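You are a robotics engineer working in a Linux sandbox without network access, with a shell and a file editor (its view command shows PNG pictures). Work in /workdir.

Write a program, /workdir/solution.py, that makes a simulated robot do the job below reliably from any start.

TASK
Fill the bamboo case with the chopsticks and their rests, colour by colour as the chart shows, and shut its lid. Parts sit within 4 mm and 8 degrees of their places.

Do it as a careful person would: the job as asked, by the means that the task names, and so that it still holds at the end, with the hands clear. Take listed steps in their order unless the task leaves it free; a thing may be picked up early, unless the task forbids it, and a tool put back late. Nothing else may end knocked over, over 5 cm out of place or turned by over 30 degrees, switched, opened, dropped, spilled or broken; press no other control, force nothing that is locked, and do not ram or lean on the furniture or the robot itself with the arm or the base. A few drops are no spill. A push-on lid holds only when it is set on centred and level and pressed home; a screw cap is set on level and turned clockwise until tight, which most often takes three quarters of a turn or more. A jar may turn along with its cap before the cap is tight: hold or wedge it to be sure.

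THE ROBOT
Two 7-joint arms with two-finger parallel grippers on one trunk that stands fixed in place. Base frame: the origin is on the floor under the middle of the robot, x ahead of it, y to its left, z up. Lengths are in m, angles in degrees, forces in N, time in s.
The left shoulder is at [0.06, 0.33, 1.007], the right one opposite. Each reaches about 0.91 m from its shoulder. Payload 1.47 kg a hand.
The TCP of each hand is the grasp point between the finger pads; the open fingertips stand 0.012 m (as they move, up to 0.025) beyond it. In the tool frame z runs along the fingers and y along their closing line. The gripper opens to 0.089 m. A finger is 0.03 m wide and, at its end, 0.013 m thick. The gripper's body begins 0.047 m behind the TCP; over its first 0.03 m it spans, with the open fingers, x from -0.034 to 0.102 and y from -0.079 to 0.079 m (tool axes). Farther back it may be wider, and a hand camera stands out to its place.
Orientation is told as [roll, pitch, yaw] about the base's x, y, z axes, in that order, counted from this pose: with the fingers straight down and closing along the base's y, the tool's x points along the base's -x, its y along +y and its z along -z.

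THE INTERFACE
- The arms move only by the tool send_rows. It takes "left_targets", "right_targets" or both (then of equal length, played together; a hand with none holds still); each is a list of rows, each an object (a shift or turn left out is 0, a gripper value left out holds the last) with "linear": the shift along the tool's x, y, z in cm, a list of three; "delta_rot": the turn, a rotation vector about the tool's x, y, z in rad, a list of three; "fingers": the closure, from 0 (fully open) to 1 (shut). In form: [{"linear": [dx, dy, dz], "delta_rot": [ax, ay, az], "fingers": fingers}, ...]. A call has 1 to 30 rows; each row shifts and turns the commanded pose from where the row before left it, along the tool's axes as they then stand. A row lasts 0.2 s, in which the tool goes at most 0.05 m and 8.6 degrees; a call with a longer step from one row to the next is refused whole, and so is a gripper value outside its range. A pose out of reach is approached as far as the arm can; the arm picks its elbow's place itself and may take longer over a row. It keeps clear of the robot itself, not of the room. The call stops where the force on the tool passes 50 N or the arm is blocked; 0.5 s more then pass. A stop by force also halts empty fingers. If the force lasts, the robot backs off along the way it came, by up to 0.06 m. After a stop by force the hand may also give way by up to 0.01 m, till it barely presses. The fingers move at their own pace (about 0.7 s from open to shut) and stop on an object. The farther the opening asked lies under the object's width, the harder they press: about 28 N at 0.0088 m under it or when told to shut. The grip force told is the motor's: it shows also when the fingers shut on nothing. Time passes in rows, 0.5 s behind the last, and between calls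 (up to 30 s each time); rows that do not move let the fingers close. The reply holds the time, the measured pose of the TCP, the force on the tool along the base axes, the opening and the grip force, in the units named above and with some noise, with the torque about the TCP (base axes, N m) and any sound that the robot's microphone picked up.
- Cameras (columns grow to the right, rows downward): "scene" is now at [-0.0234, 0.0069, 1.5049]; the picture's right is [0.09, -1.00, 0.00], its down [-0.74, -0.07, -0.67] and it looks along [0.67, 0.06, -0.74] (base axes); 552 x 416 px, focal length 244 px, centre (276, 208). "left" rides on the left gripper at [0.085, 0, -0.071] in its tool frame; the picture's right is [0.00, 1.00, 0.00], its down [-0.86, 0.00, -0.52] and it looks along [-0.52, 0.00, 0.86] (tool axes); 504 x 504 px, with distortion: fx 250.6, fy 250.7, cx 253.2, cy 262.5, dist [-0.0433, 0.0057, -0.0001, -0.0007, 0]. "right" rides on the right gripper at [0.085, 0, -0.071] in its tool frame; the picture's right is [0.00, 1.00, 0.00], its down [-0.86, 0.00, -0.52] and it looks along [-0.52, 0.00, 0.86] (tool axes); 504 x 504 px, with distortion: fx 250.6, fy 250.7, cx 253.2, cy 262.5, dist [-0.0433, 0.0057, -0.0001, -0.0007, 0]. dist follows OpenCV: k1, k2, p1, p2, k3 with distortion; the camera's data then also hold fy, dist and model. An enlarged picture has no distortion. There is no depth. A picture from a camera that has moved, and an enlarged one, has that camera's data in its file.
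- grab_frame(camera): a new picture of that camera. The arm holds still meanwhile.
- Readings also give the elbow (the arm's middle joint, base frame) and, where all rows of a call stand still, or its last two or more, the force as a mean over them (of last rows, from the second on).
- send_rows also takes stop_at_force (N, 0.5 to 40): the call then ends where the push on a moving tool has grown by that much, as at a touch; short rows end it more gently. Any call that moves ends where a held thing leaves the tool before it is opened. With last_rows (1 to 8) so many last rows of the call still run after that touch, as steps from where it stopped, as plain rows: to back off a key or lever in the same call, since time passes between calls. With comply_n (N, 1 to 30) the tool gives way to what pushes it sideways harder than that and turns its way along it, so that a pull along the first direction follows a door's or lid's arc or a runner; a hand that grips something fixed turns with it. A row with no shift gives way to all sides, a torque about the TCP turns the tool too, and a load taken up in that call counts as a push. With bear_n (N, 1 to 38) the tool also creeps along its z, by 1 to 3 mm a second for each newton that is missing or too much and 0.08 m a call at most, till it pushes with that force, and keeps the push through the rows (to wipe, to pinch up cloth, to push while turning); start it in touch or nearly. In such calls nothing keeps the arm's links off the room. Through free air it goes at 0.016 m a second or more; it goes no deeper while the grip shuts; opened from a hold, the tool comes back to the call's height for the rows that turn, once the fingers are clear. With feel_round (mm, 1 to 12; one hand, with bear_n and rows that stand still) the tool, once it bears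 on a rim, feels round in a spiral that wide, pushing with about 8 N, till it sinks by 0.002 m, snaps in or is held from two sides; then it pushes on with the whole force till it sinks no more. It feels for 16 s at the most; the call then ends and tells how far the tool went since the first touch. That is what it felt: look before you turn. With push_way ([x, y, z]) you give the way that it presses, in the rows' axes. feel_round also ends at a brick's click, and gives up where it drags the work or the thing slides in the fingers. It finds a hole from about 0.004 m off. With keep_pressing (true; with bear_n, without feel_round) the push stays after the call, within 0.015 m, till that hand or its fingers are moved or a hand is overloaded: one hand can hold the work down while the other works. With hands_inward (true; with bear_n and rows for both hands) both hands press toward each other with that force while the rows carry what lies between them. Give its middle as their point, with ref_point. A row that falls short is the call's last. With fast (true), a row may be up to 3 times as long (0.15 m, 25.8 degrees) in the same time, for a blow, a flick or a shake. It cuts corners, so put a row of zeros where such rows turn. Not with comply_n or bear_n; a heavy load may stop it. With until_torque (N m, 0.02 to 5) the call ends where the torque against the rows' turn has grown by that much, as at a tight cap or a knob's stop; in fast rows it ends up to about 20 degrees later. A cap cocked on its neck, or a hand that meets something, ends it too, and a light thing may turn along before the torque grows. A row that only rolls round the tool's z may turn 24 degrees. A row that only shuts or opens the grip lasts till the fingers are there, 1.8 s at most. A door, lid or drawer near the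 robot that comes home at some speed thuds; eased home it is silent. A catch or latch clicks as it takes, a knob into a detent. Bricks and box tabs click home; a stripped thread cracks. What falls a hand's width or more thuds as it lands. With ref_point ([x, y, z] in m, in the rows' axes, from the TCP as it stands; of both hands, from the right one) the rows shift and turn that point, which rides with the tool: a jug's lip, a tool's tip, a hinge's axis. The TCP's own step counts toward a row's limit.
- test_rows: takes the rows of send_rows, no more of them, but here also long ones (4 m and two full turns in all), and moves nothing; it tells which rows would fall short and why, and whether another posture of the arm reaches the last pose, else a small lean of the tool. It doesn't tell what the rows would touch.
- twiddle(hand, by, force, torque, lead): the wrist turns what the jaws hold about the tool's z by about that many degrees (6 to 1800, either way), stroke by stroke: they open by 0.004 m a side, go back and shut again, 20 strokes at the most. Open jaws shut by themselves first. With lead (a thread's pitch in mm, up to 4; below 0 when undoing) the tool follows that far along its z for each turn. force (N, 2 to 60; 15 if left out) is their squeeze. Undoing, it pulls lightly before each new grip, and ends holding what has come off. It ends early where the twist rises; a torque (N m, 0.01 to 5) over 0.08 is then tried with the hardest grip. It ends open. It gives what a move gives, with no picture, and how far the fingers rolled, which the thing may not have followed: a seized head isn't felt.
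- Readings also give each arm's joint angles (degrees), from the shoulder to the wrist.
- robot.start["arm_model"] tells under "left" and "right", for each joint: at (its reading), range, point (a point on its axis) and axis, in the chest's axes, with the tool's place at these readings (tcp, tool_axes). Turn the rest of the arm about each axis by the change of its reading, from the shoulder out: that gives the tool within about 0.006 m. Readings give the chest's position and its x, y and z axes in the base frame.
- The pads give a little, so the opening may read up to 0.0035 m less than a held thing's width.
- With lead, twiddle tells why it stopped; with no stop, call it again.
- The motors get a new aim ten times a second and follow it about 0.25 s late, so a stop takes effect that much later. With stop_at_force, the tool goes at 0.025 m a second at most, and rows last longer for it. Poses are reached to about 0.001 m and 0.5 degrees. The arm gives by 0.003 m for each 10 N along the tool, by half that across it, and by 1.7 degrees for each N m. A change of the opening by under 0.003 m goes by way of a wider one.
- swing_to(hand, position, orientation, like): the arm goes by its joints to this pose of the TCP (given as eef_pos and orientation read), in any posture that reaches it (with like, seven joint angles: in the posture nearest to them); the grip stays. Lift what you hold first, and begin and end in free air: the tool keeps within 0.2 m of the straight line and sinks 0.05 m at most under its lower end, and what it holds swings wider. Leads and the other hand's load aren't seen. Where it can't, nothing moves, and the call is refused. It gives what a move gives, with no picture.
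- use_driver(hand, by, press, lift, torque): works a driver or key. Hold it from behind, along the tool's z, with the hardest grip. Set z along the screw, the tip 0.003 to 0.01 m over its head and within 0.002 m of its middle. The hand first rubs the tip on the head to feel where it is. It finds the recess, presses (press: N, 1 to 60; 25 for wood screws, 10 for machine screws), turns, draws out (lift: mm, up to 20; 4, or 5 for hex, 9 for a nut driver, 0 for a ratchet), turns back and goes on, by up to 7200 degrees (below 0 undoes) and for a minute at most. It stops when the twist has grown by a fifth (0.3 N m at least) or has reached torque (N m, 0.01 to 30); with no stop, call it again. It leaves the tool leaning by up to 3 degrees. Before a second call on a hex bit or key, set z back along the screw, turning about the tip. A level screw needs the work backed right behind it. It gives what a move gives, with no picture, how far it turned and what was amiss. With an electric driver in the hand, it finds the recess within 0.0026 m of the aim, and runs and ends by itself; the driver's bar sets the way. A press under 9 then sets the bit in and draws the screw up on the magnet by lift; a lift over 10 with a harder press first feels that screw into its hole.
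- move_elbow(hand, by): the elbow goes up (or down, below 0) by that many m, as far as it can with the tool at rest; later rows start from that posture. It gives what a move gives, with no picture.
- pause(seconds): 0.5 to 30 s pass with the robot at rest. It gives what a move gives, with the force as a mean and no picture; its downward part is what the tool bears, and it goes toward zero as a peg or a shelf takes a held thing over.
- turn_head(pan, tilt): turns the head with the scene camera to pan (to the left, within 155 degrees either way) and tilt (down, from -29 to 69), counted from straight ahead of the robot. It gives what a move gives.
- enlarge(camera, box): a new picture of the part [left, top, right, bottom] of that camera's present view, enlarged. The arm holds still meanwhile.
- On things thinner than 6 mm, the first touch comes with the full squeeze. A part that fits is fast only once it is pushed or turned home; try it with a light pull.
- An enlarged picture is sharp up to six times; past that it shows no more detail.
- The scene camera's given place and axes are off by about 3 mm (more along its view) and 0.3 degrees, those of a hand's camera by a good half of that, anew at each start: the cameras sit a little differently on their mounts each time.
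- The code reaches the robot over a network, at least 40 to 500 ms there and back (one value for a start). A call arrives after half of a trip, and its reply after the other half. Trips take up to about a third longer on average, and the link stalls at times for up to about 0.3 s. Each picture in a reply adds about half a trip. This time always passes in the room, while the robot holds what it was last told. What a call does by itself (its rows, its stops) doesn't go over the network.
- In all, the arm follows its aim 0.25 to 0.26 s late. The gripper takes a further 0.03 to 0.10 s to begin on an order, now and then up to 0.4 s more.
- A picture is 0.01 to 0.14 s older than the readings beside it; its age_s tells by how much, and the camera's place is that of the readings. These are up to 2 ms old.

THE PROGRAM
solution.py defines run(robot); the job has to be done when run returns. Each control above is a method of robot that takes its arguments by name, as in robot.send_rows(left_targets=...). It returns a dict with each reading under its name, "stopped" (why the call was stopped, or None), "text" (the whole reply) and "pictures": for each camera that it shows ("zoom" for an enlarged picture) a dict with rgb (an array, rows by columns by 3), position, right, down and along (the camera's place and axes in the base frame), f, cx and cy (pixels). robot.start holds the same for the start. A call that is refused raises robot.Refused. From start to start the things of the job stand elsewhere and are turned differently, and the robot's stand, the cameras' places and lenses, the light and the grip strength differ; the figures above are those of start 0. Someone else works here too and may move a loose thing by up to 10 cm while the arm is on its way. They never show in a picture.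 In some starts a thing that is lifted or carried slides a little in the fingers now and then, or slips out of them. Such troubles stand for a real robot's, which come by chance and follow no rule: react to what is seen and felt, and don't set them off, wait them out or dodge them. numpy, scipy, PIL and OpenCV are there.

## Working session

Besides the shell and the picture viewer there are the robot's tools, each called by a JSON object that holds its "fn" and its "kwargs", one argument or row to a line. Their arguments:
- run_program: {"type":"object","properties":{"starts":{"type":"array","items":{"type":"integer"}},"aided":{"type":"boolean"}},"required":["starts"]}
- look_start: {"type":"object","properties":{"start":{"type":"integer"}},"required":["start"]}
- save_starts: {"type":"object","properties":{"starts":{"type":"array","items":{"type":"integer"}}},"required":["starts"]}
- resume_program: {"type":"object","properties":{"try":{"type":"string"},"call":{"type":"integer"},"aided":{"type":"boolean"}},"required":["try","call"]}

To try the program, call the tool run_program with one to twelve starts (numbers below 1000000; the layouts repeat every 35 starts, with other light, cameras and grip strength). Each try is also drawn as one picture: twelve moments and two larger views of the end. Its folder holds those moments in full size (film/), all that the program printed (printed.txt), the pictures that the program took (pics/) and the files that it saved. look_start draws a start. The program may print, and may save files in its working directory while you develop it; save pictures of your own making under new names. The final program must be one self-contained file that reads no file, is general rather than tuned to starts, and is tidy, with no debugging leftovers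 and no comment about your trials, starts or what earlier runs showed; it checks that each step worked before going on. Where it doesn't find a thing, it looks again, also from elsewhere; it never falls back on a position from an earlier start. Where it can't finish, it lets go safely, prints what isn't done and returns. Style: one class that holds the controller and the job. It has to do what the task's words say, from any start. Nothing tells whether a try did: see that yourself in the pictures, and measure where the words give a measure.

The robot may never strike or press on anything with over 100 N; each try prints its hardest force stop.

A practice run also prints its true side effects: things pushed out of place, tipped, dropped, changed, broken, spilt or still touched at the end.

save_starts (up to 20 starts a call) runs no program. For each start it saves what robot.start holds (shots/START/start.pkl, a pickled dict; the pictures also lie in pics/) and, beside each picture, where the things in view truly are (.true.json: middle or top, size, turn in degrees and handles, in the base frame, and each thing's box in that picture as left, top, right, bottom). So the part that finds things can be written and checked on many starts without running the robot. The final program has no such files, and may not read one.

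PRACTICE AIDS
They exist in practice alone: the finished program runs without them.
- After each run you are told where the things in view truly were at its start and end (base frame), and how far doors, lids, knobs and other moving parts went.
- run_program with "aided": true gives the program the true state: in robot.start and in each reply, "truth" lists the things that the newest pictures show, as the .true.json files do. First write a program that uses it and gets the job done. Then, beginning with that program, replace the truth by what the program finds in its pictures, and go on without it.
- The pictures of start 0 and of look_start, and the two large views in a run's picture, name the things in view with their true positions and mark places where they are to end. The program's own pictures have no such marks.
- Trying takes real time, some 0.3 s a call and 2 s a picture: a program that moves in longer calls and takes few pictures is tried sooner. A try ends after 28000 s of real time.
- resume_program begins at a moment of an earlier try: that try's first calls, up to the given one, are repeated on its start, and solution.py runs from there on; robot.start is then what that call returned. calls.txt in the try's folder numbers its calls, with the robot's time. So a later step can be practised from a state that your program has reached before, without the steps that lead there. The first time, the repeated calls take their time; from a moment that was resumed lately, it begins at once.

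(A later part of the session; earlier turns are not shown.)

```bash
cd /workdir && cat src/a_head.py src/b_motion.py
```

```text
"""Packs a bamboo gift case with chopsticks and rests as its chart shows, and shuts the lid."""
from collections import Counter
from functools import partial, reduce
from itertools import permutations, product
from types import SimpleNamespace as Record

import cv2
import numpy as np
from scipy.sparse.csgraph import dijkstra
from scipy.spatial.distance import cdist
from scipy.spatial.transform import Rotation

MM = 0.001
UP = np.array([0.0, 0.0, 1.0])
FINGERS_DOWN = np.diag([-1.0, 1.0, -1.0])
HANDS = {"left": 1, "right": -1}
COLOURS = ("red", "yellow", "green", "blue", "black")

# The arm and its gripper.
UPPER_ARM, FOREARM, FOREARM_KINK = 0.2977, 0.3512, np.radians(12.7)
WRIST_BACK, WRIST_OFFSET = 0.2468, 0.076
FULL_OPENING = 0.0888
HAND_CAMERA = np.array([0.085, 0.0, -0.071])
MOUNT_LEEWAY = (0.003,) * 3 + (0.005,) * 3
HAND_BOXES = MM * np.array([        # x, y, z ranges in tool axes: housing, plug, camera, flange
    [-34, 34, -54, 54, -155, -46], [-56, -30, -20, 20, -120, -78],
    [30, 110, -17, 17, -125, -62], [-42, 42, -50, 50, -230, -150]])

# The case, in its own axes: u from the pockets to the coloured ends, v toward the hinge, z up.
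HALF_U, HALF_V, WALL, RIM, FLOOR = 0.153, 0.107, 0.006, 0.0268, 0.0055
DIVIDER_U, DIVIDER_TOP, RAILS_U, TEETH_TOP = -0.0844, 0.0248, (-0.042, 0.108), 0.024
POCKET_U, POCKET_HALF, POCKET_TOP = -0.1168, (0.0233, 0.00925), 0.0095
ROW_PITCH, PAIR_HALF, STICK_U, STICK_Z = 0.038, 0.008, 0.0328, 0.018
HINGE_V, HINGE_Z, LID_LENGTH, LID_THICK, LID_FRAME, LID_OPEN = 0.1076, 0.0276, 0.213, 0.006, 0.02, 120.0
CASE_BOX = np.array([[-HALF_U, -HALF_V, -1.0], [HALF_U, HALF_V, 1.0]])
CASE_BOXES = np.array(
    [[u - 0.003, u + 0.003, -HALF_V, HALF_V, 0, top] for u, top in (
        (0.003 - HALF_U, RIM), (HALF_U - 0.003, RIM), (DIVIDER_U, DIVIDER_TOP), (RAILS_U[0], TEETH_TOP), (RAILS_U[1], TEETH_TOP))]
    + [[-HALF_U, HALF_U, v - 0.003, v + 0.003, 0, RIM] for v in (0.003 - HALF_V, HALF_V - 0.003)]
    + [[u - 0.0035, u + 0.0035, -HALF_V, HALF_V, 0, POCKET_TOP] for u in (POCKET_U - 0.0268, POCKET_U + 0.0268)]
    + [[-HALF_U, DIVIDER_U, v - 0.00975, v + 0.00975, 0, POCKET_TOP] for v in ROW_PITCH * np.arange(-2.5, 3)])
LID_BOXES = np.array(
    [[u, u + LID_FRAME, -LID_LENGTH, 0, 0, LID_THICK] for u in (-HALF_U, HALF_U - LID_FRAME)]
    + [[-HALF_U, HALF_U, v, v + LID_FRAME, 0, LID_THICK] for v in (-LID_LENGTH, -LID_FRAME)])

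# The parts. A chopstick's x runs toward its coloured end, a rest's z toward its saddle.
STICK_HALF, BAND_START, BUTT_RADIUS, POINT_RADIUS = 0.1125, 0.0525, 0.0036, 0.0017
REST_HALF, SADDLE = np.array([0.022, 0.008, 0.0085]), 0.004
RACK_RAIL, CHART_MIDDLE = 0.074, 0.115
LID_REACH, WEDGE, SLIDE = 0.009, 52.0, 0.038

# Patterns as seen from above: a colour, a stroke (x, y to x, y in mm) that has it, and strokes beside it that don't.
CASE_PATTERN = [("wood", (-140, -104, 140, -104), (-140, -140, 140, -140), (-10, -70, 80, -70)),
                ("wood", (-10, 104, 80, 104), (-10, 65, 80, 65)), ("wood", (150, -95, 150, 95), (190, -95, 190, 95)),
                ("wood", (108, -80, 108, 80), (70, -80, 70, 80)), ("wood", (-42, -80, -42, 80), (0, -80, 0, 80)),
                ("wood", (-84, -80, -84, 80), (0, -80, 0, 80)), ("wood", (-150, -95, -150, 95), (-190, -95, -190, 95))]
STICK_PATTERN = [(None, (58, 0, 106, 0), (58, 8, 106, 8), (58, -8, 106, -8)), (None, (96, 0, 108, 0), (120, 0, 130, 0)),
                 (None, (56, 0, 68, 0), (32, 0, 44, 0)), ("wood", (-100, 0, 45, 0), (-100, 8, 45, 8), (-100, -8, 45, -8))]
REST_PATTERN = [(None, (-17, side * 4, 17, side * 4), (-17, side * 18, 17, side * 18)) for side in (-1, 1)]
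REST_PATTERN += [(None, (end * 15, -4, end * 15, 4), (end * 33, -4, end * 33, 4)) for end in (-1, 1)]
COARSE, FINE = (0.02, 0.012, 0.008), (0.005, 0.003, 0.002, 0.001, 0.001)


def unit(v):
    v = np.asarray(v, float)
    return v / (np.linalg.norm(v, axis=-1, keepdims=True) + 1e-12)


def turn(axis, degrees):
    """The rotation about an axis, given as a vector or as one of "x", "y", "z"."""
    axis = np.eye(3)["xyz".index(axis)] if isinstance(axis, str) else unit(axis)
    return cv2.Rodrigues(axis * np.radians(degrees))[0]


def rotvec(R):
    return Rotation.from_matrix(R).as_rotvec()


def angle_between(A, B):
    return np.degrees(np.arccos(np.clip((np.trace(A.T @ B) - 1) / 2, -1, 1)))


def level_axes(direction):
    """Axes with x along the direction and z as nearly upward as that allows."""
    x = unit(direction)
    y = unit(np.cross(UP, x))
    return np.stack([x, y, np.cross(x, y)], 1)


def line(a, b, step):
    a, b = np.asarray(a, float), np.asarray(b, float)
    return np.linspace(a, b, int(np.linalg.norm(b - a) / step) + 2)


def stick_radius(x):
    return np.interp(x, [-STICK_HALF, BAND_START], [POINT_RADIUS, BUTT_RADIUS])


def fingertip(opening):
    """How far the fingertips stand beyond the TCP: they swing on 55 mm links."""
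    return np.sqrt(0.055 ** 2 - (opening / 2 - 0.009) ** 2) - 0.0298


def box_distance(points, low, high):
    d = np.maximum(low - points, points - high)
    return np.linalg.norm(np.maximum(d, 0), axis=-1) + np.minimum(d.max(-1), 0)


def crosses(points, eye, boxes):
    """Whether a box stands between each point and the eye."""
    way = (eye - points)[:, None] + 1e-12
    a, b = (boxes[:, ::2] - points[:, None]) / way, (boxes[:, 1::2] - points[:, None]) / way
    enter, leave = np.minimum(a, b).max(2), np.maximum(a, b).min(2)
    return (leave > np.maximum(enter, 0) + 0.001).any(1)


def segment_distance(points, a, b):
    t = np.clip((points - a) @ (b - a) / ((b - a) @ (b - a) + 1e-12), 0, 1)
    return np.linalg.norm(points - a - t[..., None] * (b - a), axis=-1)


class CasePacker:
    """Controller and job. A pose is a pair (position, axes) in the base frame."""

    def __init__(self, robot):
        self.robot = robot
        self.reading = robot.start
        chest = np.array(robot.start["chest position"])
        self.shoulder = {h: chest + robot.start["arm_model"][h]["point"][0] for h in HANDS}
        self.aim = {h: self.pose(h) for h in HANDS}
        self.mounts = {camera: np.zeros(6) for camera in ("scene", *HANDS)}
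        self.table = None
        self.case = None
        self.lid_angle = LID_OPEN
        self.home = None
        self.far_edge = None
        self.fixtures = []
        self.vacated = []
        self.racked = []
        self.slots = []
        self.parts = [Record(number=number, kind=kind, colour=colour, pose=None, roll=0, in_hand=None, mirages=[], failures=Counter())
                      for number, (kind, colour) in enumerate(product(("chopstick", "chopstick", "rest"), COLOURS))]

    # ------------------------------------------------------------------ moving the arms

    def pose(self, hand):
        turned = Rotation.from_euler("xyz", self.reading[hand + "_orientation"], degrees=True)
        return np.array(self.reading[hand + "_eef_pos"]), turned.as_matrix() @ FINGERS_DOWN

    def opening(self, hand):
        return self.reading[hand + "_grip_width"]

    @staticmethod
    def rows(start, path, step, degrees):
        """Rows that lead from the start through the poses of the path."""
        rows = []
        p, R = start
        for q, S in path:
            spin = rotvec(R.T @ S)
            count = int(max(np.linalg.norm(q - p) / step, np.degrees(np.linalg.norm(spin)) / degrees)) + 1
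            for _ in range(count):
                rows.append({"linear": (100 * R.T @ (q - p) / count).tolist(), "delta_rot": (spin / count).tolist()})
                R = R @ cv2.Rodrigues(spin / count)[0]
            p, R = q, S
        return rows

    def move(self, hand, path, step=0.04, opening=None, touch=None):
        """Follows the path. Tells whether the hand came to its end."""
        rows = self.rows(self.aim[hand], path, step, 8.0) + [{"linear": [0.0, 0.0, 0.0]}]
        if opening is not None:
            rows[0]["fingers"] = float(np.clip(1 - opening / FULL_OPENING, 0, 1))
        options = {"stop_at_force": touch} if touch else {}
        for first in range(0, len(rows), 30):
            self.reading = self.robot.send_rows(**{hand + "_targets": rows[first:first + 30]}, **options)
            if self.reading["stopped"]:
                break
        p, R = self.pose(hand)
        arrived = (not self.reading["stopped"] and np.linalg.norm(p - path[-1][0]) < 0.005
                   and angle_between(R, path[-1][1]) < 2.0)
        if not arrived and not touch: log('    MOVE FAILED', hand, self.reading['stopped'], np.round(1000 * (p - path[-1][0]), 1), '%.1f' % angle_between(R, path[-1][1]), self.reading[hand + '_joint angles'], self.reading[hand + '_contact_force'])
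        if sound(self.reading): log('    SOUND', sound(self.reading))
        self.aim[hand] = path[-1] if arrived else (p, R)
        return arrived

    def creep(self, hand, goal, way, touch):
        """Nears the goal along a line, making up for the arm's sag, till it touches. Gives the way still to go."""
        p, R = goal
        if self.move(hand, [(p + 0.028 * way, R), (p + 0.014 * way, R)], step=0.012):
            sag = self.pose(hand)[0] - self.aim[hand][0]
            log('    sag', np.round(1000 * sag, 1))
            self.move(hand, [(p - 0.7 * sag * (abs(sag) > 0.0005), R)], step=0.004, touch=touch)
        log('    creep', np.round(1000 * (self.pose(hand)[0] - p), 1), self.reading[hand + '_contact_force'], bool(self.reading['stopped']))
        return (self.pose(hand)[0] - p) @ way

    def glide(self, hand, shift, step=0.01, touch=None):
        p, R = self.aim[hand]
        return self.move(hand, [(p + shift, R)], step=step, touch=touch)

    def set_fingers(self, hand, opening):
        closure = float(np.clip(1 - opening / FULL_OPENING, 0, 1))
        self.reading = self.robot.send_rows(**{hand + "_targets": [{"fingers": closure}]})
        return self.opening(hand)

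    def within_reach(self, hand, path):
        """Asks the robot whether it can follow the path from where the hand stands."""
        keep = np.unique(np.linspace(0, len(path) - 1, min(len(path), 30)).round().astype(int))
        rows = self.rows(self.aim[hand], [path[i] for i in keep], 10.0, 360.0)
        try:
            return "fall short" not in self.robot.test_rows(**{hand + "_targets": rows})["text"]
        except self.robot.Refused:
            return False

    # ------------------------------------------------------------------ what the arms can do

    def posture(self, hand, pose):
        """Wrist and elbow of the arm with its elbow up, and the strain (0 is easy) of that posture."""
        p, R = pose
        shoulder, z = self.shoulder[hand], R[:, 2]
        crown = p - WRIST_BACK * z
        forearm = crown - shoulder
        for i in range(3):
            inward = -unit(forearm - (forearm @ z) * z)
            wrist = crown + WRIST_OFFSET * inward
            span = np.linalg.norm(wrist - shoulder)
            if i == 0:
                stretch = span
                if stretch > 0.638 or stretch < 0.2:
                    return None
            along = (wrist - shoulder) / span
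            above = unit(UP - along[2] * along)
            x = min((span ** 2 + UPPER_ARM ** 2 - FOREARM ** 2) / (2 * span), UPPER_ARM)
            rise = np.sqrt(UPPER_ARM ** 2 - x ** 2)
            slope = np.arctan2(rise, span - x) + FOREARM_KINK
            forearm = np.cos(slope) * along - np.sin(slope) * above
        bend = np.degrees(np.arccos(np.clip(forearm @ z, -1, 1)))
        twist = np.degrees(np.arccos(np.clip(inward @ R[:, 0], -1, 1)))
        if bend < 18 or twist < 22 or inward @ (crown - shoulder) > 0:
            return None
        strain = max(0, stretch - 0.61) / 0.03 + max(0, 50 - twist) / 25 + max(0, 30 - bend) / 12
        return Record(crown=crown, wrist=wrist, elbow=shoulder + x * along + rise * above, strain=strain)

    def heading(self, hand, pose):
        """The tool's lean (a rotation vector) and its yaw, unwrapped so that the last joint can follow."""
        p, R = pose
        axis = np.cross(-UP, R[:, 2])
        lean = unit(axis) * np.arctan2(np.linalg.norm(axis), -R[2, 2])
        x = cv2.Rodrigues(-lean)[0] @ R[:, 0]
        reach = p - WRIST_BACK * R[:, 2] - self.shoulder[hand]
        bearing = np.degrees(np.arctan2(reach[1], reach[0]))
        return lean, bearing + (np.degrees(np.arctan2(-x[1], -x[0])) - bearing) % 360

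    def blend(self, hand, a, b):
        """Poses from a to b, turning the way that keeps the last joint off its ends."""
        (lean_a, yaw_a), (lean_b, yaw_b) = self.heading(hand, a), self.heading(hand, b)
        turning = abs(yaw_b - yaw_a) + np.degrees(np.linalg.norm(lean_b - lean_a))
        count = int(max(np.linalg.norm(b[0] - a[0]) / 0.03, turning / 7.5)) + 1
        return [(a[0] + t * (b[0] - a[0]),
                 cv2.Rodrigues(lean_a + t * (lean_b - lean_a))[0] @ turn("z", yaw_a + t * (yaw_b - yaw_a)) @ FINGERS_DOWN)
                for t in np.arange(1, count + 1) / count]

    # ------------------------------------------------------------------ what stands in the way

    def from_case(self, points):
        p, R = self.case
        return p + np.asarray(points, float) @ R.T

    def to_case(self, points):
        p, R = self.case
        return (np.asarray(points, float) - p) @ R

    @staticmethod
    def lid_point(u, radius, depth, degrees):
        """A point of the lid in the case's axes; depth counts from its inner face outward."""
        c, s = np.cos(np.radians(degrees)), np.sin(np.radians(degrees))
        return np.stack(np.broadcast_arrays(u, HINGE_V - radius * c + depth * s, HINGE_Z + radius * s + depth * c), -1)

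    @staticmethod
    def balls(points, radius):
        points = np.asarray(points).reshape(-1, 3)
        return np.column_stack([points, np.broadcast_to(radius, len(points))])

    def part_balls(self, part, pose=None):
        p, R = pose or part.pose
        if part.kind == "chopstick":
            x = np.linspace(-STICK_HALF + 0.002, STICK_HALF - 0.002, 56)
            return self.balls(p + x[:, None] * R[:, 0], stick_radius(x))
        grid = np.array(list(product(np.linspace(-1, 1, 9), (-1, 0, 1), (-1, 0, 1))))
        return self.balls(p + (grid * (REST_HALF - 0.002)) @ R.T, 0.002)

    def lid_balls(self, degrees, step=0.008):
        r = LID_THICK / 2
        u, radius = np.meshgrid(line([r - HALF_U], [HALF_U - r], step), line([r], [LID_LENGTH - r], step))
        return self.balls(self.from_case(self.lid_point(u, radius, r, degrees)), r)

    def obstacles(self, without=None, lid=True):
        """Everything known on the table, as balls (x, y, z, radius)."""
        r = 0.001
        bars = [(side * (HALF_U - WALL / 2), RIM) for side in (-1, 1)]
        bars += [(DIVIDER_U, DIVIDER_TOP)] + [(u, TEETH_TOP) for u in RAILS_U]
        edges = [line((u + e, -HALF_V, top - r), (u + e, HALF_V, top - r), 0.004) for u, top in bars for e in (-0.002, 0.002)]
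        edges += [line((-HALF_U, side * v, RIM - r), (HALF_U, side * v, RIM - r), 0.004)
                  for side in (-1, 1) for v in (HALF_V - r, HALF_V - WALL + r)]
        balls = [self.balls(self.from_case(np.vstack(edges)), r)] + self.fixtures
        balls += [self.part_balls(part) for part in self.parts if part is not without and part.pose]
        return np.vstack(balls + ([self.lid_balls(self.lid_angle)] if lid else []))

    def ground(self, points):
        """The height of the table, or of the case's floor, under the points."""
        u, v, _ = self.to_case(points).T
        inside = (abs(u) < HALF_U) & (abs(v) < HALF_V)
        return self.table + np.where(inside, np.where(u < DIVIDER_U, POCKET_TOP, FLOOR), 0.0)

    @staticmethod
    def finger_distance(local, opening):
        """Distances of points, given in tool axes, from the two fingers."""
        tip = fingertip(opening)
        folded = np.column_stack([abs(local[:, :2]), local[:, 2]])
        thickness = 0.010 + np.clip(0.25 * (tip - local[:, 2]), 0, 0.0033)
        high = np.column_stack(np.broadcast_arrays(0.0155, opening / 2 + thickness, tip))
        return box_distance(folded, np.array([-1, opening / 2, -0.05]), high)

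    def headroom(self, pose, opening):
        """How high the fingertips stand over the ground."""
        p, R = pose
        corners = p + np.array([(x, y * (opening / 2 + 0.010), fingertip(opening)) for x in (-0.0145, 0.0145) for y in (-1, 1)]) @ R.T
        return (corners[:, 2] - self.ground(corners)).min()

    def clearance(self, hand, pose, opening, balls, load=None):
        """The least room round the fingers, the load (a segment in tool axes) and, less a margin, the arm."""
        p, R = pose
        arm = self.posture(hand, pose)
        if arm is None:
            return -1.0
        tip = fingertip(opening)
        room = self.headroom(pose, opening) + 0.001
        boxes = np.vstack([HAND_BOXES, [-0.014, 0.014, -opening / 2 - 0.039, opening / 2 + 0.039, -0.05, tip - 0.038]])
        low, high = boxes[:, ::2], boxes[:, 1::2]
        room = min(room, p[2] + np.minimum(low * R[2], high * R[2]).sum(1).min() - self.table - 0.012)
        local = (balls[:, :3] - p) @ R
        near = (local[:, 0] ** 2 + local[:, 1] ** 2 < 0.17 ** 2) & (local[:, 2] < 0.1)
        if near.any():
            points, radii = local[near], balls[near, 3]
            room = min(room, (self.finger_distance(points, opening) - radii).min())
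            back = points[:, 2] < 0.02
            if back.any():
                room = min(room, (box_distance(points[back, None], low, high).min(1) - radii[back]).min() - 0.005)
            if load is not None:
                room = min(room, (segment_distance(points, load[0], load[1]) - radii).min() - load[2])
        tall = balls[balls[:, 2] > min(arm.crown[2], arm.wrist[2]) - 0.13]
        if len(tall):
            links = ((arm.crown, arm.crown - 0.02 * R[:, 2], 0.062), (arm.crown, arm.wrist, 0.062), (arm.wrist, arm.elbow, 0.07))
            room = min([room] + [(segment_distance(tall[:, :3], a, b) - tall[:, 3]).min() - r - 0.008 for a, b, r in links])
        return min(room, min(arm.crown[2], arm.wrist[2]) - self.table - 0.1)

    def route(self, hand, start, goal, opening, balls, load=None):
        """A short and free path between two poses, or None."""
        def room(pose):
            return self.clearance(hand, pose, opening, balls, load)

        def free(a, b):
            path = self.blend(hand, a, b)
            return all(room(pose) >= need for pose in path[2::4] + path[::4] + path[1::2])

        need = max(-0.004, min(0.012, room(start) - 0.002, room(goal) - 0.002))
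        direct = self.blend(hand, start, goal)
        if free(start, goal):
            return direct
        nodes = [start, goal]
        for p, R in (start, direct[len(direct) // 2], goal):
            home = unit((self.shoulder[hand] - p) * [1, 1, 0])
            turns = [R, start[1], goal[1]] + [turn("z", self.heading(hand, (p, R))[1]) @ FINGERS_DOWN]
            for way, rise, pull, S in product((UP, -R[:, 2]), (0.0, 0.05, 0.11, 0.19), (0.0, 0.07, 0.16), turns):
                via = p + rise * way + pull * home, S
                fresh = all(np.linalg.norm(via[0] - q) > 0.02 or angle_between(S, T) > 10 for q, T in nodes)
                if fresh and via[0][2] >= min(start[0][2], goal[0][2]) - 0.01 and room(via) >= need + 0.003:
                    nodes.append(via)
        places = np.array([np.r_[p, 0.1 * lean, 0.001 * yaw] for p, R in nodes for lean, yaw in [self.heading(hand, (p, R))]])
        lengths = np.linalg.norm(places[:, None] - places, axis=2) + 0.02
        checked = set()
        lengths[0, 1] = lengths[1, 0] = np.inf
        for _ in range(1500):
            before = dijkstra(lengths, indices=1, return_predecessors=True)[1]
            if before[0] < 0:
                break
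            chain = [0]
            while chain[-1] != 1:
                chain.append(before[chain[-1]])
            for i, k in zip(chain, chain[1:]):
                if (i, k) not in checked and not free(nodes[i], nodes[k]):
                    lengths[i, k] = lengths[k, i] = np.inf
                    break
                checked.add((i, k))
            else:
                return [pose for i, k in zip(chain, chain[1:]) for pose in self.blend(hand, nodes[i], nodes[k])]
        return None

    def travel(self, hand, goal, opening=None, part=None):
        """Takes the hand, with the part that it holds, round the obstacles to the goal."""
        for other in HANDS:
            if other != hand and not np.allclose(goal[0], self.parking(hand)[0]):
                self.park(other)
        width = self.opening(hand) if opening is None else max(opening, self.opening(hand))
        path = self.route(hand, self.aim[hand], goal, width, self.obstacles(without=part),
                          self.load(part, part.in_hand) if part else None)
        if path is None: log('    NO ROUTE', hand, self.aim[hand][0], goal[0])
        return path is not None and self.move(hand, path, opening=opening)

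    def parking(self, hand):
        spot = np.array([0.33, self.shoulder[hand][1] + 0.23 * HANDS[hand], self.shoulder[hand][2] + 0.04])
        return spot, turn("z", 180.0) @ FINGERS_DOWN

    def park(self, hand):
        goal = self.parking(hand)
        if np.linalg.norm(self.aim[hand][0] - goal[0]) > 0.02 and self.travel(hand, goal):
            droop = self.posture(hand, goal).elbow[2] - self.reading[hand + "_elbow"][2]
            log('    parked', hand, self.reading[hand + '_joint angles'], '%.3f' % droop)
            if droop > 0.02:
                self.reading = self.robot.move_elbow(hand=hand, by=float(droop))
        return np.linalg.norm(self.aim[hand][0] - goal[0]) <= 0.02

    def unfold(self, hand):
        """The first move: to the side, while the last joint turns toward the middle of its range."""
        (p, R), (q, S) = self.aim[hand], self.parking(hand)
        yaw = self.heading(hand, (p, R))[1]
        joint = HANDS[hand] * self.reading[hand + "_joint angles"][6]
        start = yaw + 360 * round((joint + 180 - yaw) / 360)
        path = [(p + min(1.0, 1.5 * t) * (q - p), turn("z", t * (180 - start)) @ R) for t in np.linspace(0.04, 1, 25)]
        self.move(hand, path + [(q, S)])

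    def viewpoints(self, hand, target, distance, leans):
        """Free poses from which the hand's camera looks at the target."""
        balls, poses = self.obstacles(), []
        for (lean, bearing), yaw in product([(0, 0)] + list(product(leans, range(0, 360, 45))), range(0, 360, 30)):
            sight = turn("z", bearing) @ turn("y", lean) @ turn("z", yaw - bearing) @ FINGERS_DOWN
            R = sight @ turn("y", 21)
            pose = target - distance * sight[:, 2] - R @ HAND_CAMERA, R
            arm = self.posture(hand, pose)
            if arm and arm.strain < 0.7 and self.clearance(hand, pose, self.opening(hand), balls) > 0.03:
                poses.append(Record(pose=pose, eye=target - distance * sight[:, 2], yaw=self.heading(hand, pose)[1], lean=lean))
        return poses
```

```bash
cd /workdir && cat src/c_plan.py src/d_act.py src/e_lid.py
```

```text
    # ------------------------------------------------------------------ choosing grips

    @staticmethod
    def load(part, in_hand):
        """The held part as a thick segment in tool axes."""
        p, R = in_hand
        half, radius = (STICK_HALF, BUTT_RADIUS) if part.kind == "chopstick" else (0.016, 0.012)
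        return p - half * R[:, 0], p + half * R[:, 0], radius

    def grips(self, part):
        """Ways to hold the part: the tool's pose in the part's axes, the width there, and a cost."""
        stick = part.kind == "chopstick"
        spots = (-0.045, -0.025, 0.0, 0.025, 0.045) if stick else (0.0,)
        grips = []
        for side, spot, pitch in product((0, 180), spots, (0, -10, 10, -20, 20, -30, 30)):
            R = turn("y", pitch) @ turn("z", side) @ FINGERS_DOWN
            slant = abs(np.sin(np.radians(pitch)))
            width = 2 * float(stick_radius(spot)) if stick else 2 * REST_HALF[1]
            centre = part.pose[0] + spot * part.pose[1][:, 0]
            depth = min(0.0038 + 0.003 * slant, max(centre[2] - self.ground([centre])[0] - 0.0008, 0.0015)) if stick else 0.0015
            tips = np.array([spot + (0 if stick else -0.012 * R[0, 2]), 0, 0.014 * slant - depth])
            cost = (pitch / 18) ** 2 + (((spot - 0.01) / 0.045) ** 2 if stick else 0)
            grips.append(Record(pose=(tips - fingertip(width) * R[:, 2], R), width=width, cost=cost, name=(side, spot)))
        return sorted(grips, key=lambda grip: grip.cost)

    @staticmethod
    def hand_pose(part_pose, grip, roll=0.0):
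        (p, R), (q, S) = part_pose, grip.pose
        R = R @ turn("x", roll)
        return p + R @ q, R @ S

    @staticmethod
    def backed(pose, distance, rise=0.0):
        return pose[0] - distance * pose[1][:, 2] + rise * UP, pose[1]

    def best_pick(self, hand, part, grip, balls):
        """The easiest way to take the part with this grip: a round stick may be taken at any roll."""
        best = None
        for roll in (0, -10, 10, -20, 20, -27, 27, -34, 34, -41, 41) if part.kind == "chopstick" else (0,):
            cost = (roll / 20) ** 2
            pose = self.hand_pose(part.pose, grip, roll)
            lifted = self.backed(pose, 0.0, 0.012)
            stations = [pose, lifted, self.backed(lifted, 0.04), self.backed(pose, 0.06)]
            arms = [self.posture(hand, station) for station in stations]
            if None in arms or (best and cost + arms[0].strain >= best.cost):
                continue
            for gap, price in ((0.010, 0.0), (0.006, 0.7), (0.0035, 2.5)):
                opening = grip.width + gap
                room = self.clearance(hand, pose, opening, balls)
                if room > 0.0008:
                    room = min([room] + [self.clearance(hand, station, opening, balls) for station in stations[1:]])
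                total = cost + price + arms[0].strain + max(0, 0.003 - room) / 0.001
                if room > 0.0008 and (best is None or total < best.cost):
                    best = Record(roll=roll, opening=opening, cost=total)
                if room > 0.003:
                    break
        return best

    def best_drop(self, hand, part, grip, seat, balls):
        """The gentlest way to let the part go at its seat: its roll there, and its height over the seat."""
        stick = part.kind == "chopstick"
        rolls = (0, -7, 7, -14, 14, -21, 21, -28, 28) if stick else (0, -4, 4, -8, 8, -11, 11)
        heights = (0.001, 0.0025, 0.004, 0.0055, 0.007) if stick else (0.0,)
        opening = grip.width + 0.0035
        best = None
        for flip, roll in product((0,) if stick else (0, 180), rolls):
            cost = (roll / (25 if stick else 4)) ** 2
            base = seat[0] + (0 if stick else REST_HALF[1] * abs(np.sin(np.radians(roll)))) * UP
            pose = self.hand_pose((base, seat[1] @ turn("z", flip)), grip, roll)
            arms = [self.posture(hand, station) for station in (pose, self.backed(pose, 0, 0.03), self.backed(pose, 0.05))]
            if None in arms:
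                continue
            for height in heights:
                total = cost + arms[0].strain + height / 0.002
                if best and total >= best.cost:
                    break
                room = self.clearance(hand, self.backed(pose, 0, height), opening, balls)
                total += max(0, 0.002 - room) / 0.0005
                if room > 0.0002 and (best is None or total < best.cost):
                    best = Record(pose=(base + height * UP, seat[1] @ turn("z", flip)), roll=roll, cost=total)
        return best

    def plan_transfer(self, part, seat, picks, enough=0.0):
        """The best plan, or the first that is good enough, to take the part to the seat with one hand.
        picks keeps what is known of the ways to take the part where it lies."""
        balls = self.obstacles(without=part)
        there = self.part_balls(part, seat)
        for other in self.parts:
            if other is not part and other.pose and cdist(there[:, :3], self.part_balls(other)[:, :3]).min() < 0.005:
                return None
        best = None
        for index, (grip, hand) in enumerate(product(self.grips(part), HANDS)):
            if best and best.cost < max(grip.cost + 0.5, enough):
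                break
            if index not in picks:
                picks[index] = self.best_pick(hand, part, grip, balls)
            drop = picks[index] and self.best_drop(hand, part, grip, seat, balls)
            if drop:
                cost = grip.cost + picks[index].cost + drop.cost + 1.5 * part.failures[hand, grip.name]
                if best is None or cost < best.cost:
                    best = Record(part=part, hand=hand, grip=grip, pick=picks[index], seat=seat, drop=drop, cost=cost)
        return best

    def plan_righting(self, part):
        """A plan that takes a toppled rest by its ends and gives it most of a quarter turn toward upright."""
        p, R = part.pose
        balls = self.obstacles(without=part)
        width = 2 * REST_HALF[0]
        senses = {90: (-1,), 180: (-1, 1), 270: (1,)}[part.roll]
        for (swing, lean), sense, side, hand in product(((80, 40), (80, 25), (80, 55), (65, 20), (65, 45), (65, 5), (65, 60)),
                                                        senses, (90, -90), HANDS):
            S = turn("x", -sense * lean) @ turn("z", side) @ FINGERS_DOWN
            tips = -0.0035 * S[:, 2] + 0.009 * np.sin(np.radians(lean)) * UP
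            grip = Record(pose=(tips - fingertip(width) * S[:, 2], S), width=width, name="ends")
            drop = Record(pose=(p + 0.004 * UP, R @ turn("x", sense * swing)), roll=0)
            poses = [self.backed(self.hand_pose(pose, grip), distance) for pose in (part.pose, drop.pose) for distance in (0, 0.06)]
            if all(self.clearance(hand, pose, width + 0.008, balls) > 0.001 for pose in poses):
                return Record(part=part, hand=hand, grip=grip, pick=Record(roll=0, opening=width + 0.008), seat=None, drop=drop, cost=9)
        return None

    def stopovers(self, part):
        """Free places where a part may be set down on its way."""
        empty = [slot for slot in self.slots[::-1] if not slot.part]
        places = [self.seat(slot) for slot in empty if slot.kind == part.kind and not part.roll]
        if part.kind == "rest":
            floor = [self.from_case([u, slot.v, FLOOR + REST_HALF[2]]) for slot in empty if slot.kind == "rest" for u in (0.0, 0.06)]
            places = [(p, turn("z", yaw)) for p in self.vacated + floor for yaw in (0, 90, 45, 135)] + places
        return places + [pose for pose in self.racked if part.kind == "chopstick"]

    def plan_next(self, part, seat):
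        """The next step that brings the part nearer to its seat: straight there, upright, or to a stopover."""
        def onward(picks, enough):
            return self.plan_righting(part) if part.roll else self.plan_transfer(part, seat, picks, enough)

        picks, here = {}, part.pose
        plan = onward(picks, 0.0)
        for stop in [] if plan else self.stopovers(part):
            first = self.plan_transfer(part, stop, picks, np.inf)
            part.pose = stop
            possible = first and onward({}, np.inf)
            part.pose = here
            if possible:
                return self.plan_transfer(part, stop, picks)
        return plan

    def plan_room(self, part, slot):
        """A small slide of the case over free table after which the part can be brought to its slot, or None."""
        p, R = here = self.case
        seated = [slot.part for slot in self.slots]
        things = np.vstack(self.fixtures + [self.part_balls(other) for other in self.parts if other.pose and other not in seated])
        for way in (0, -1, 0), (1, -1, 0), (-1, -1, 0), (1, 0, 0), (-1, 0, 0):
            shift = self.home + SLIDE * R @ unit(way) - p
            self.place_case((p + shift, R))
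            ahead = (things[:, :3] - p) @ shift > 0
            gaps = box_distance(self.to_case(things[ahead, :3]), *CASE_BOX)
            possible = np.linalg.norm(shift) > 0.01 and gaps.min(initial=1) > 0.015 and self.plan_next(part, self.seat(slot))
            self.place_case(here)
            if possible:
                return shift
        return None

    def seat(self, slot):
        place = (STICK_U, slot.v, STICK_Z) if slot.kind == "chopstick" else (POCKET_U, slot.v, FLOOR + REST_HALF[2])
        return self.from_case(place), self.case[1]

    # ------------------------------------------------------------------ taking and putting down

    def examine(self, hand, part, poses, opening=None):
        """Looks at the part from the poses and notes how it lies. Tells whether it is where it was thought to be."""
        (p, R), roll, pictures = part.pose, part.roll, []
        for pose in poses:
            if pose is not None and self.travel(hand, pose, opening=opening):
                pictures.insert(0, self.snap(hand))
        if not pictures:
            return False
        if box_distance(self.to_case(p), *CASE_BOX) < 0.09 and not self.track_case(pictures[::-1]):
            self.regain_case(hand, pictures, must=box_distance(self.to_case(p), *CASE_BOX) < 0)
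        result = self.fit_part(part, pictures, part.pose, roll, (0.007,) + FINE)
        if result.share < 0.75:
            result = max(result, self.best_stance(part, pictures, part.pose), key=lambda result: result.share)
        newest = self.match(pictures[:1], partial(self.part_outline, part, result.roll), result.pose)
        log('    examine', part.colour, part.kind, '%.2f %.2f' % (result.share, newest), result.roll, np.round(1000 * (result.pose[0] - p) @ R, 1), np.round(np.degrees(rotvec(R.T @ result.pose[1])), 1), self.err(part, result.pose))
        if result.share > 0.5 and newest > 0.3:
            part.pose, part.roll = result.pose, result.roll
        elif not (self.spot_part(part, pictures, p[:2] - 0.15, p[:2] + 0.15) or self.spot_part(part, pictures[:1], p[:2] - 0.15, p[:2] + 0.15)):
            return False
        return part.roll == roll and np.linalg.norm(part.pose[0] - p) < 0.006 and angle_between(part.pose[1], R) < 8

    def aside(self, hand, part, hover, opening):
        """A pose beside the hover from which the part is well seen at another angle."""
        (p, R), balls = hover, self.obstacles()
        back = -0.04 if part.kind == "chopstick" and part.pose[1][:, 0] @ R[:, 0] < 0 else 0.0
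        for x, y, z in [(x, side * y, z) for y, z in ((0.06, -0.025), (0.04, -0.04), (0.06, 0.0)) for x in (back, 0.0)
                        for side in sorted((-1, 1), key=lambda side: -side * R[2, 1])] + [(-0.05, 0, -0.03), (0.04, 0, -0.04), (0, 0, -0.06)]:
            pose = p + R @ [x, y, z], R
            if self.clearance(hand, pose, opening, balls) > 0.008:
                return pose
        return None

    def holds(self, hand):
        return self.opening(hand) > 0.002

    def take(self, plan):
        """Looks closely at the part, grips it and lifts it. Tells whether the hand holds it."""
        part, hand, grip, opening = plan.part, plan.hand, plan.grip, plan.pick.opening
        hover = self.backed(self.hand_pose(part.pose, grip, plan.pick.roll), 0.05)
        part.failures[hand, grip.name] += 1
        if not self.examine(hand, part, [self.aside(hand, part, hover, opening), hover], opening):
            return False
        pose = self.hand_pose(part.pose, grip, plan.pick.roll)
        pose = self.backed(pose, 0.0, max(0.0, 0.0003 - self.headroom(pose, grip.width)))
        short = self.creep(hand, pose, -pose[1][:, 2], touch=5)
        width = self.set_fingers(hand, 0.0) if short < 0.004 else 0.0
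        log('    gripped %.4f of %.4f' % (width, grip.width), self.reading[hand + '_contact_force'])
        if abs(width - grip.width) < 0.0035 + 0.1 * grip.width and self.holds(hand):
            p, R = self.pose(hand)
            S = R.T @ part.pose[1] @ turn("x", plan.pick.roll)
            part.in_hand = R.T @ (part.pose[0] - p) * [1, 0, 1], S
            if grip.name != "ends":
                part.in_hand = part.in_hand[0], cv2.Rodrigues(np.cross(S[:, 0], unit(S[:, 0] * [1, 0, 1])))[0] @ S
            lifted = self.backed(self.aim[hand], 0.0, 0.012)
            self.move(hand, [lifted, self.backed(lifted, 0.02), self.backed(lifted, 0.04)], step=0.007)
            log('    lifted', self.opening(hand), self.reading[hand + '_contact_force'])
            if self.holds(hand):
                self.note_vacancy(part)
                return True
            self.let_go(hand, opening)
        else:
            self.let_go(hand, opening)
        return False

    def note_vacancy(self, part):
        p, R = part.pose
        if box_distance(self.to_case(p), *CASE_BOX) > 0:
            if part.kind == "rest":
                self.vacated.append(p)
            elif self.is_racked(part):
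                self.racked.append(part.pose)

    def is_racked(self, part):
        p, R = part.pose
        return part.kind == "chopstick" and abs(p[2] - self.table - STICK_Z) < 0.004 and abs(R[2, 0]) < 0.02

    def let_go(self, hand, opening):
        self.set_fingers(hand, opening)
        self.move(hand, [self.backed(self.aim[hand], 0.05)], step=0.012)

    def check_hold(self, plan, picture):
        """Notes how the part really lies between the fingers."""
        part, (p, R), (q, S) = plan.part, self.pose(plan.hand), plan.part.in_hand
        outline, expected = partial(self.part_outline, part, part.roll), (p + R @ q, R @ S)
        shares = [self.match([picture], outline, expected)]
        pose = self.fit([picture], outline, expected, (0.004, 0.0005, 0.001, 0, 0.03, 0.01), (0.008,) + FINE)
        shares.append(self.match([picture], outline, pose))
        log('    hold', np.round(shares, 2), np.round(1000 * (pose[0] - expected[0]) @ expected[1], 1), np.round(np.degrees(rotvec(expected[1].T @ pose[1])), 1), 'exp', self.err(part, expected))

    def put(self, plan):
        """Carries the part to its seat and lets it go there. Tells whether it came so far."""
        part, hand, drop = plan.part, plan.hand, plan.drop
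        in_case = box_distance(self.to_case(drop.pose[0]), *CASE_BOX) < 0
        anchor = self.to_case(drop.pose[0]), self.case[1].T @ drop.pose[1]

        def goal():
            p, R = (self.from_case(anchor[0]), self.case[1] @ anchor[1]) if in_case else drop.pose
            R = R @ turn("x", drop.roll) @ part.in_hand[1].T
            return p - R @ part.in_hand[0], R

        for attempt in range(4):
            hover = self.backed(goal(), 0.0, 0.03)
            if not self.travel(hand, hover, part=part) or not self.holds(hand):
                break
            picture = self.snap(hand)
            if in_case and not self.track_case([picture]):
                self.regain_case(hand, [picture], must=True)
            self.check_hold(plan, picture)
            if np.linalg.norm(goal()[0] + 0.03 * UP - hover[0]) > 0.008:
                continue
            short = self.creep(hand, goal(), UP, touch=3)
            if not self.holds(hand) or short < 0.003 or attempt >= 2:
                break
            self.move(hand, [hover], step=0.01)
        p, R = self.pose(hand)
        arrived = self.holds(hand) and np.linalg.norm(p - goal()[0]) < 0.015
        if self.holds(hand) and not arrived:
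            self.put_back(plan)
            return False
        part.pose = p + R @ part.in_hand[0], level_axes(R @ part.in_hand[1][:, 0])
        if not arrived:
            log('    SLIPPED')
            part.pose = None
            return False
        self.let_go(hand, plan.grip.width + 0.0035)
        part.pose = (part.pose[0] + (plan.seat[0][2] - part.pose[0][2]) * UP if plan.seat else part.pose[0] - 0.004 * UP), part.pose[1]
        return True

    def put_back(self, plan):
        """Sets a part that can't be delivered down where it was taken."""
        part, hand = plan.part, plan.hand
        pose = self.hand_pose(part.pose, plan.grip, plan.pick.roll)
        log('    PUT BACK')
        if not self.travel(hand, self.backed(pose, 0.04, 0.012), part=part):
            raise RuntimeError("the %s hand finds no way to set down the %s %s" % (hand, part.colour, part.kind))
        self.move(hand, [self.backed(pose, 0.0, 0.012), self.backed(pose, 0.0, 0.001)], step=0.01, touch=3)
        self.let_go(hand, plan.pick.opening)

    def slide_case(self, shift):
        """Takes the case by its front wall and draws it over the table."""
        balls = self.obstacles()
        balls = balls[~((abs(self.to_case(balls[:, :3])[:, 1] + HALF_V - WALL / 2) < 0.004) & (balls[:, 2] < self.table + RIM))]
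        for u, pitch, side, hand in product((0.0, 0.03, 0.06), (0, -20, 20), (0, 180), HANDS):
            R = self.case[1] @ turn("y", pitch) @ turn("z", side) @ FINGERS_DOWN
            pose = self.from_case([u, WALL / 2 - HALF_V, RIM - 0.007]) - fingertip(WALL) * R[:, 2], R
            arms = [self.posture(hand, station) for station in (pose, (pose[0] + shift, R))]
            if None not in arms and max(arm.strain for arm in arms) < 0.5 and self.clearance(hand, pose, 0.014, balls) > 0.001:
                if not self.travel(hand, self.backed(pose, 0.05), opening=0.014):
                    continue
                if self.creep(hand, pose, -R[:, 2], touch=5) < 0.003 and self.set_fingers(hand, 0.0) > 0.002:
                    start = self.pose(hand)[0]
                    self.glide(hand, shift, step=0.004, touch=25)
                    log('    slid', np.round(1000 * (self.pose(hand)[0] - start), 1), self.reading[hand + '_contact_force'])
                    self.place_case((self.case[0] + (self.pose(hand)[0] - start) * [1, 1, 0], self.case[1]))
                self.let_go(hand, 0.014)
                self.regain_case(hand, self.views(self.case[0], 0.25, 2), must=True)
                return
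    # ------------------------------------------------------------------ the lid

    def straddle(self, way, degrees, slant, skew, reach):
        """The hand's pose and opening with a side edge of the lid loosely between its fingers."""
        origin = self.from_case(self.lid_point(way.side * HALF_U, way.radius, LID_THICK / 2, degrees))
        inward, radial, normal = (self.case[1] @ v for v in (
            [-way.side, 0, 0], turn("x", -degrees) @ [0, -1, 0], turn("x", -degrees) @ UP))
        c, s = np.cos(np.radians(slant)), np.sin(np.radians(slant))
        opening = (LID_THICK + 0.008 + reach * abs(s) / c) / c
        y, ahead = s * inward + c * normal, c * inward - s * normal
        z = np.cos(np.radians(skew)) * ahead - np.sin(np.radians(skew)) * radial
        x = np.cross(y, z)
        corner = origin + (reach + opening / 2 * abs(s)) * inward - reach * s / c / 2 * normal
        p = corner - fingertip(opening) * z - 0.0155 * np.tanh(20 * x @ ahead) * x
        return (p, np.stack([way.facing * x, way.facing * y, z], 1)), opening

    def lid_stations(self, way):
        """Lid angle, hand pose and opening, from the open lid to just short of shut."""
        stations = []
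        last = np.degrees((0.003 + LID_REACH / np.cos(np.radians(WEDGE)) / np.sin(np.radians(WEDGE))) / way.radius)
        for degrees in np.linspace(self.lid_angle, last, 30):
            t = np.clip((LID_OPEN - degrees) / 95, 0, 1)
            slant, skew = way.slant + t * (WEDGE - way.slant), way.skew + t * (way.last_skew - way.skew)
            stations.append((degrees, *self.straddle(way, degrees, slant, skew, LID_REACH)))
        return stations

    def lid_ways(self):
        balls = self.obstacles(lid=False)
        ways = []
        for hand, side, facing, radius, slant, skew, last_skew in product(
                HANDS, (-1, 1), (-1, 1), (0.18, 0.14), (0, -25, -40, -55), (0, 25, 50), (0, -30, 30)):
            way = Record(hand=hand, side=side, facing=facing, radius=radius, slant=slant, skew=skew, last_skew=last_skew)
            first = self.straddle(way, self.lid_angle, slant, skew, LID_REACH)[0]
            if self.posture(hand, first) is None:
                continue
            stations = self.lid_stations(way)[::-3]
            arms = [self.posture(hand, pose) for _, pose, _ in stations] + [self.posture(hand, self.backed(first, 0.04))]
            if None not in arms:
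                way.cost = max(arm.strain for arm in arms) + (slant / 50) ** 2 + (skew / 60) ** 2 + (last_skew / 40) ** 2 + (0.18 - radius) / 0.06
                ways.append(way)
        for way in sorted(ways, key=lambda way: way.cost):
            stations = self.lid_stations(way)
            if all(self.clearance(way.hand, pose, opening, balls) > 0.001 for _, pose, opening in stations):
                yield way, stations

    def shut_lid(self):
        for way, stations in self.lid_ways():
            hand, (_, first, opening) = way.hand, stations[0]
            log('lid', way)
            self.park("left" if hand == "right" else "right")
            if not self.travel(hand, self.backed(first, 0.045), opening=opening):
                continue
            self.move(hand, [first], step=0.01, touch=4)
            log('  in', self.reading['stopped'], self.reading[hand + '_contact_force'])
            for k in range(0, 30, 5):
                for _, pose, opening in stations[k:k + 5]:
                    pass
                rows = []
                for _, pose, opening in stations[k:k + 5]:
                    r = self.rows(self.aim[hand], [pose], 0.03, 8.0); self.aim[hand] = pose
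                    r[0]['fingers'] = float(1 - opening / FULL_OPENING); rows += r
                self.reading = self.robot.send_rows(**{hand + '_targets': rows})
                log('  arc %.0f' % stations[k + 4][0], np.round(1000 * (self.pose(hand)[0] - pose[0]), 1), self.reading['stopped'], self.reading[hand + '_contact_force'], self.opening(hand), '%.4f' % opening, sound(self.reading))
            self.robot.grab_frame(camera='scene')
            out = self.case[1] @ [way.side * np.sin(np.radians(WEDGE)), 0, -np.cos(np.radians(WEDGE))]
            for k in range(7):
                self.glide(hand, 0.002 * out, step=0.001)
                log('  out', np.round(1000 * (self.pose(hand)[0] - self.aim[hand][0]), 1), self.reading['stopped'], self.reading[hand + '_contact_force'], sound(self.reading))
            self.move(hand, [self.backed(self.aim[hand], 0.06)], step=0.02)
            log('  off', sound(self.reading))
            self.lid_angle = 0.0
            return
```

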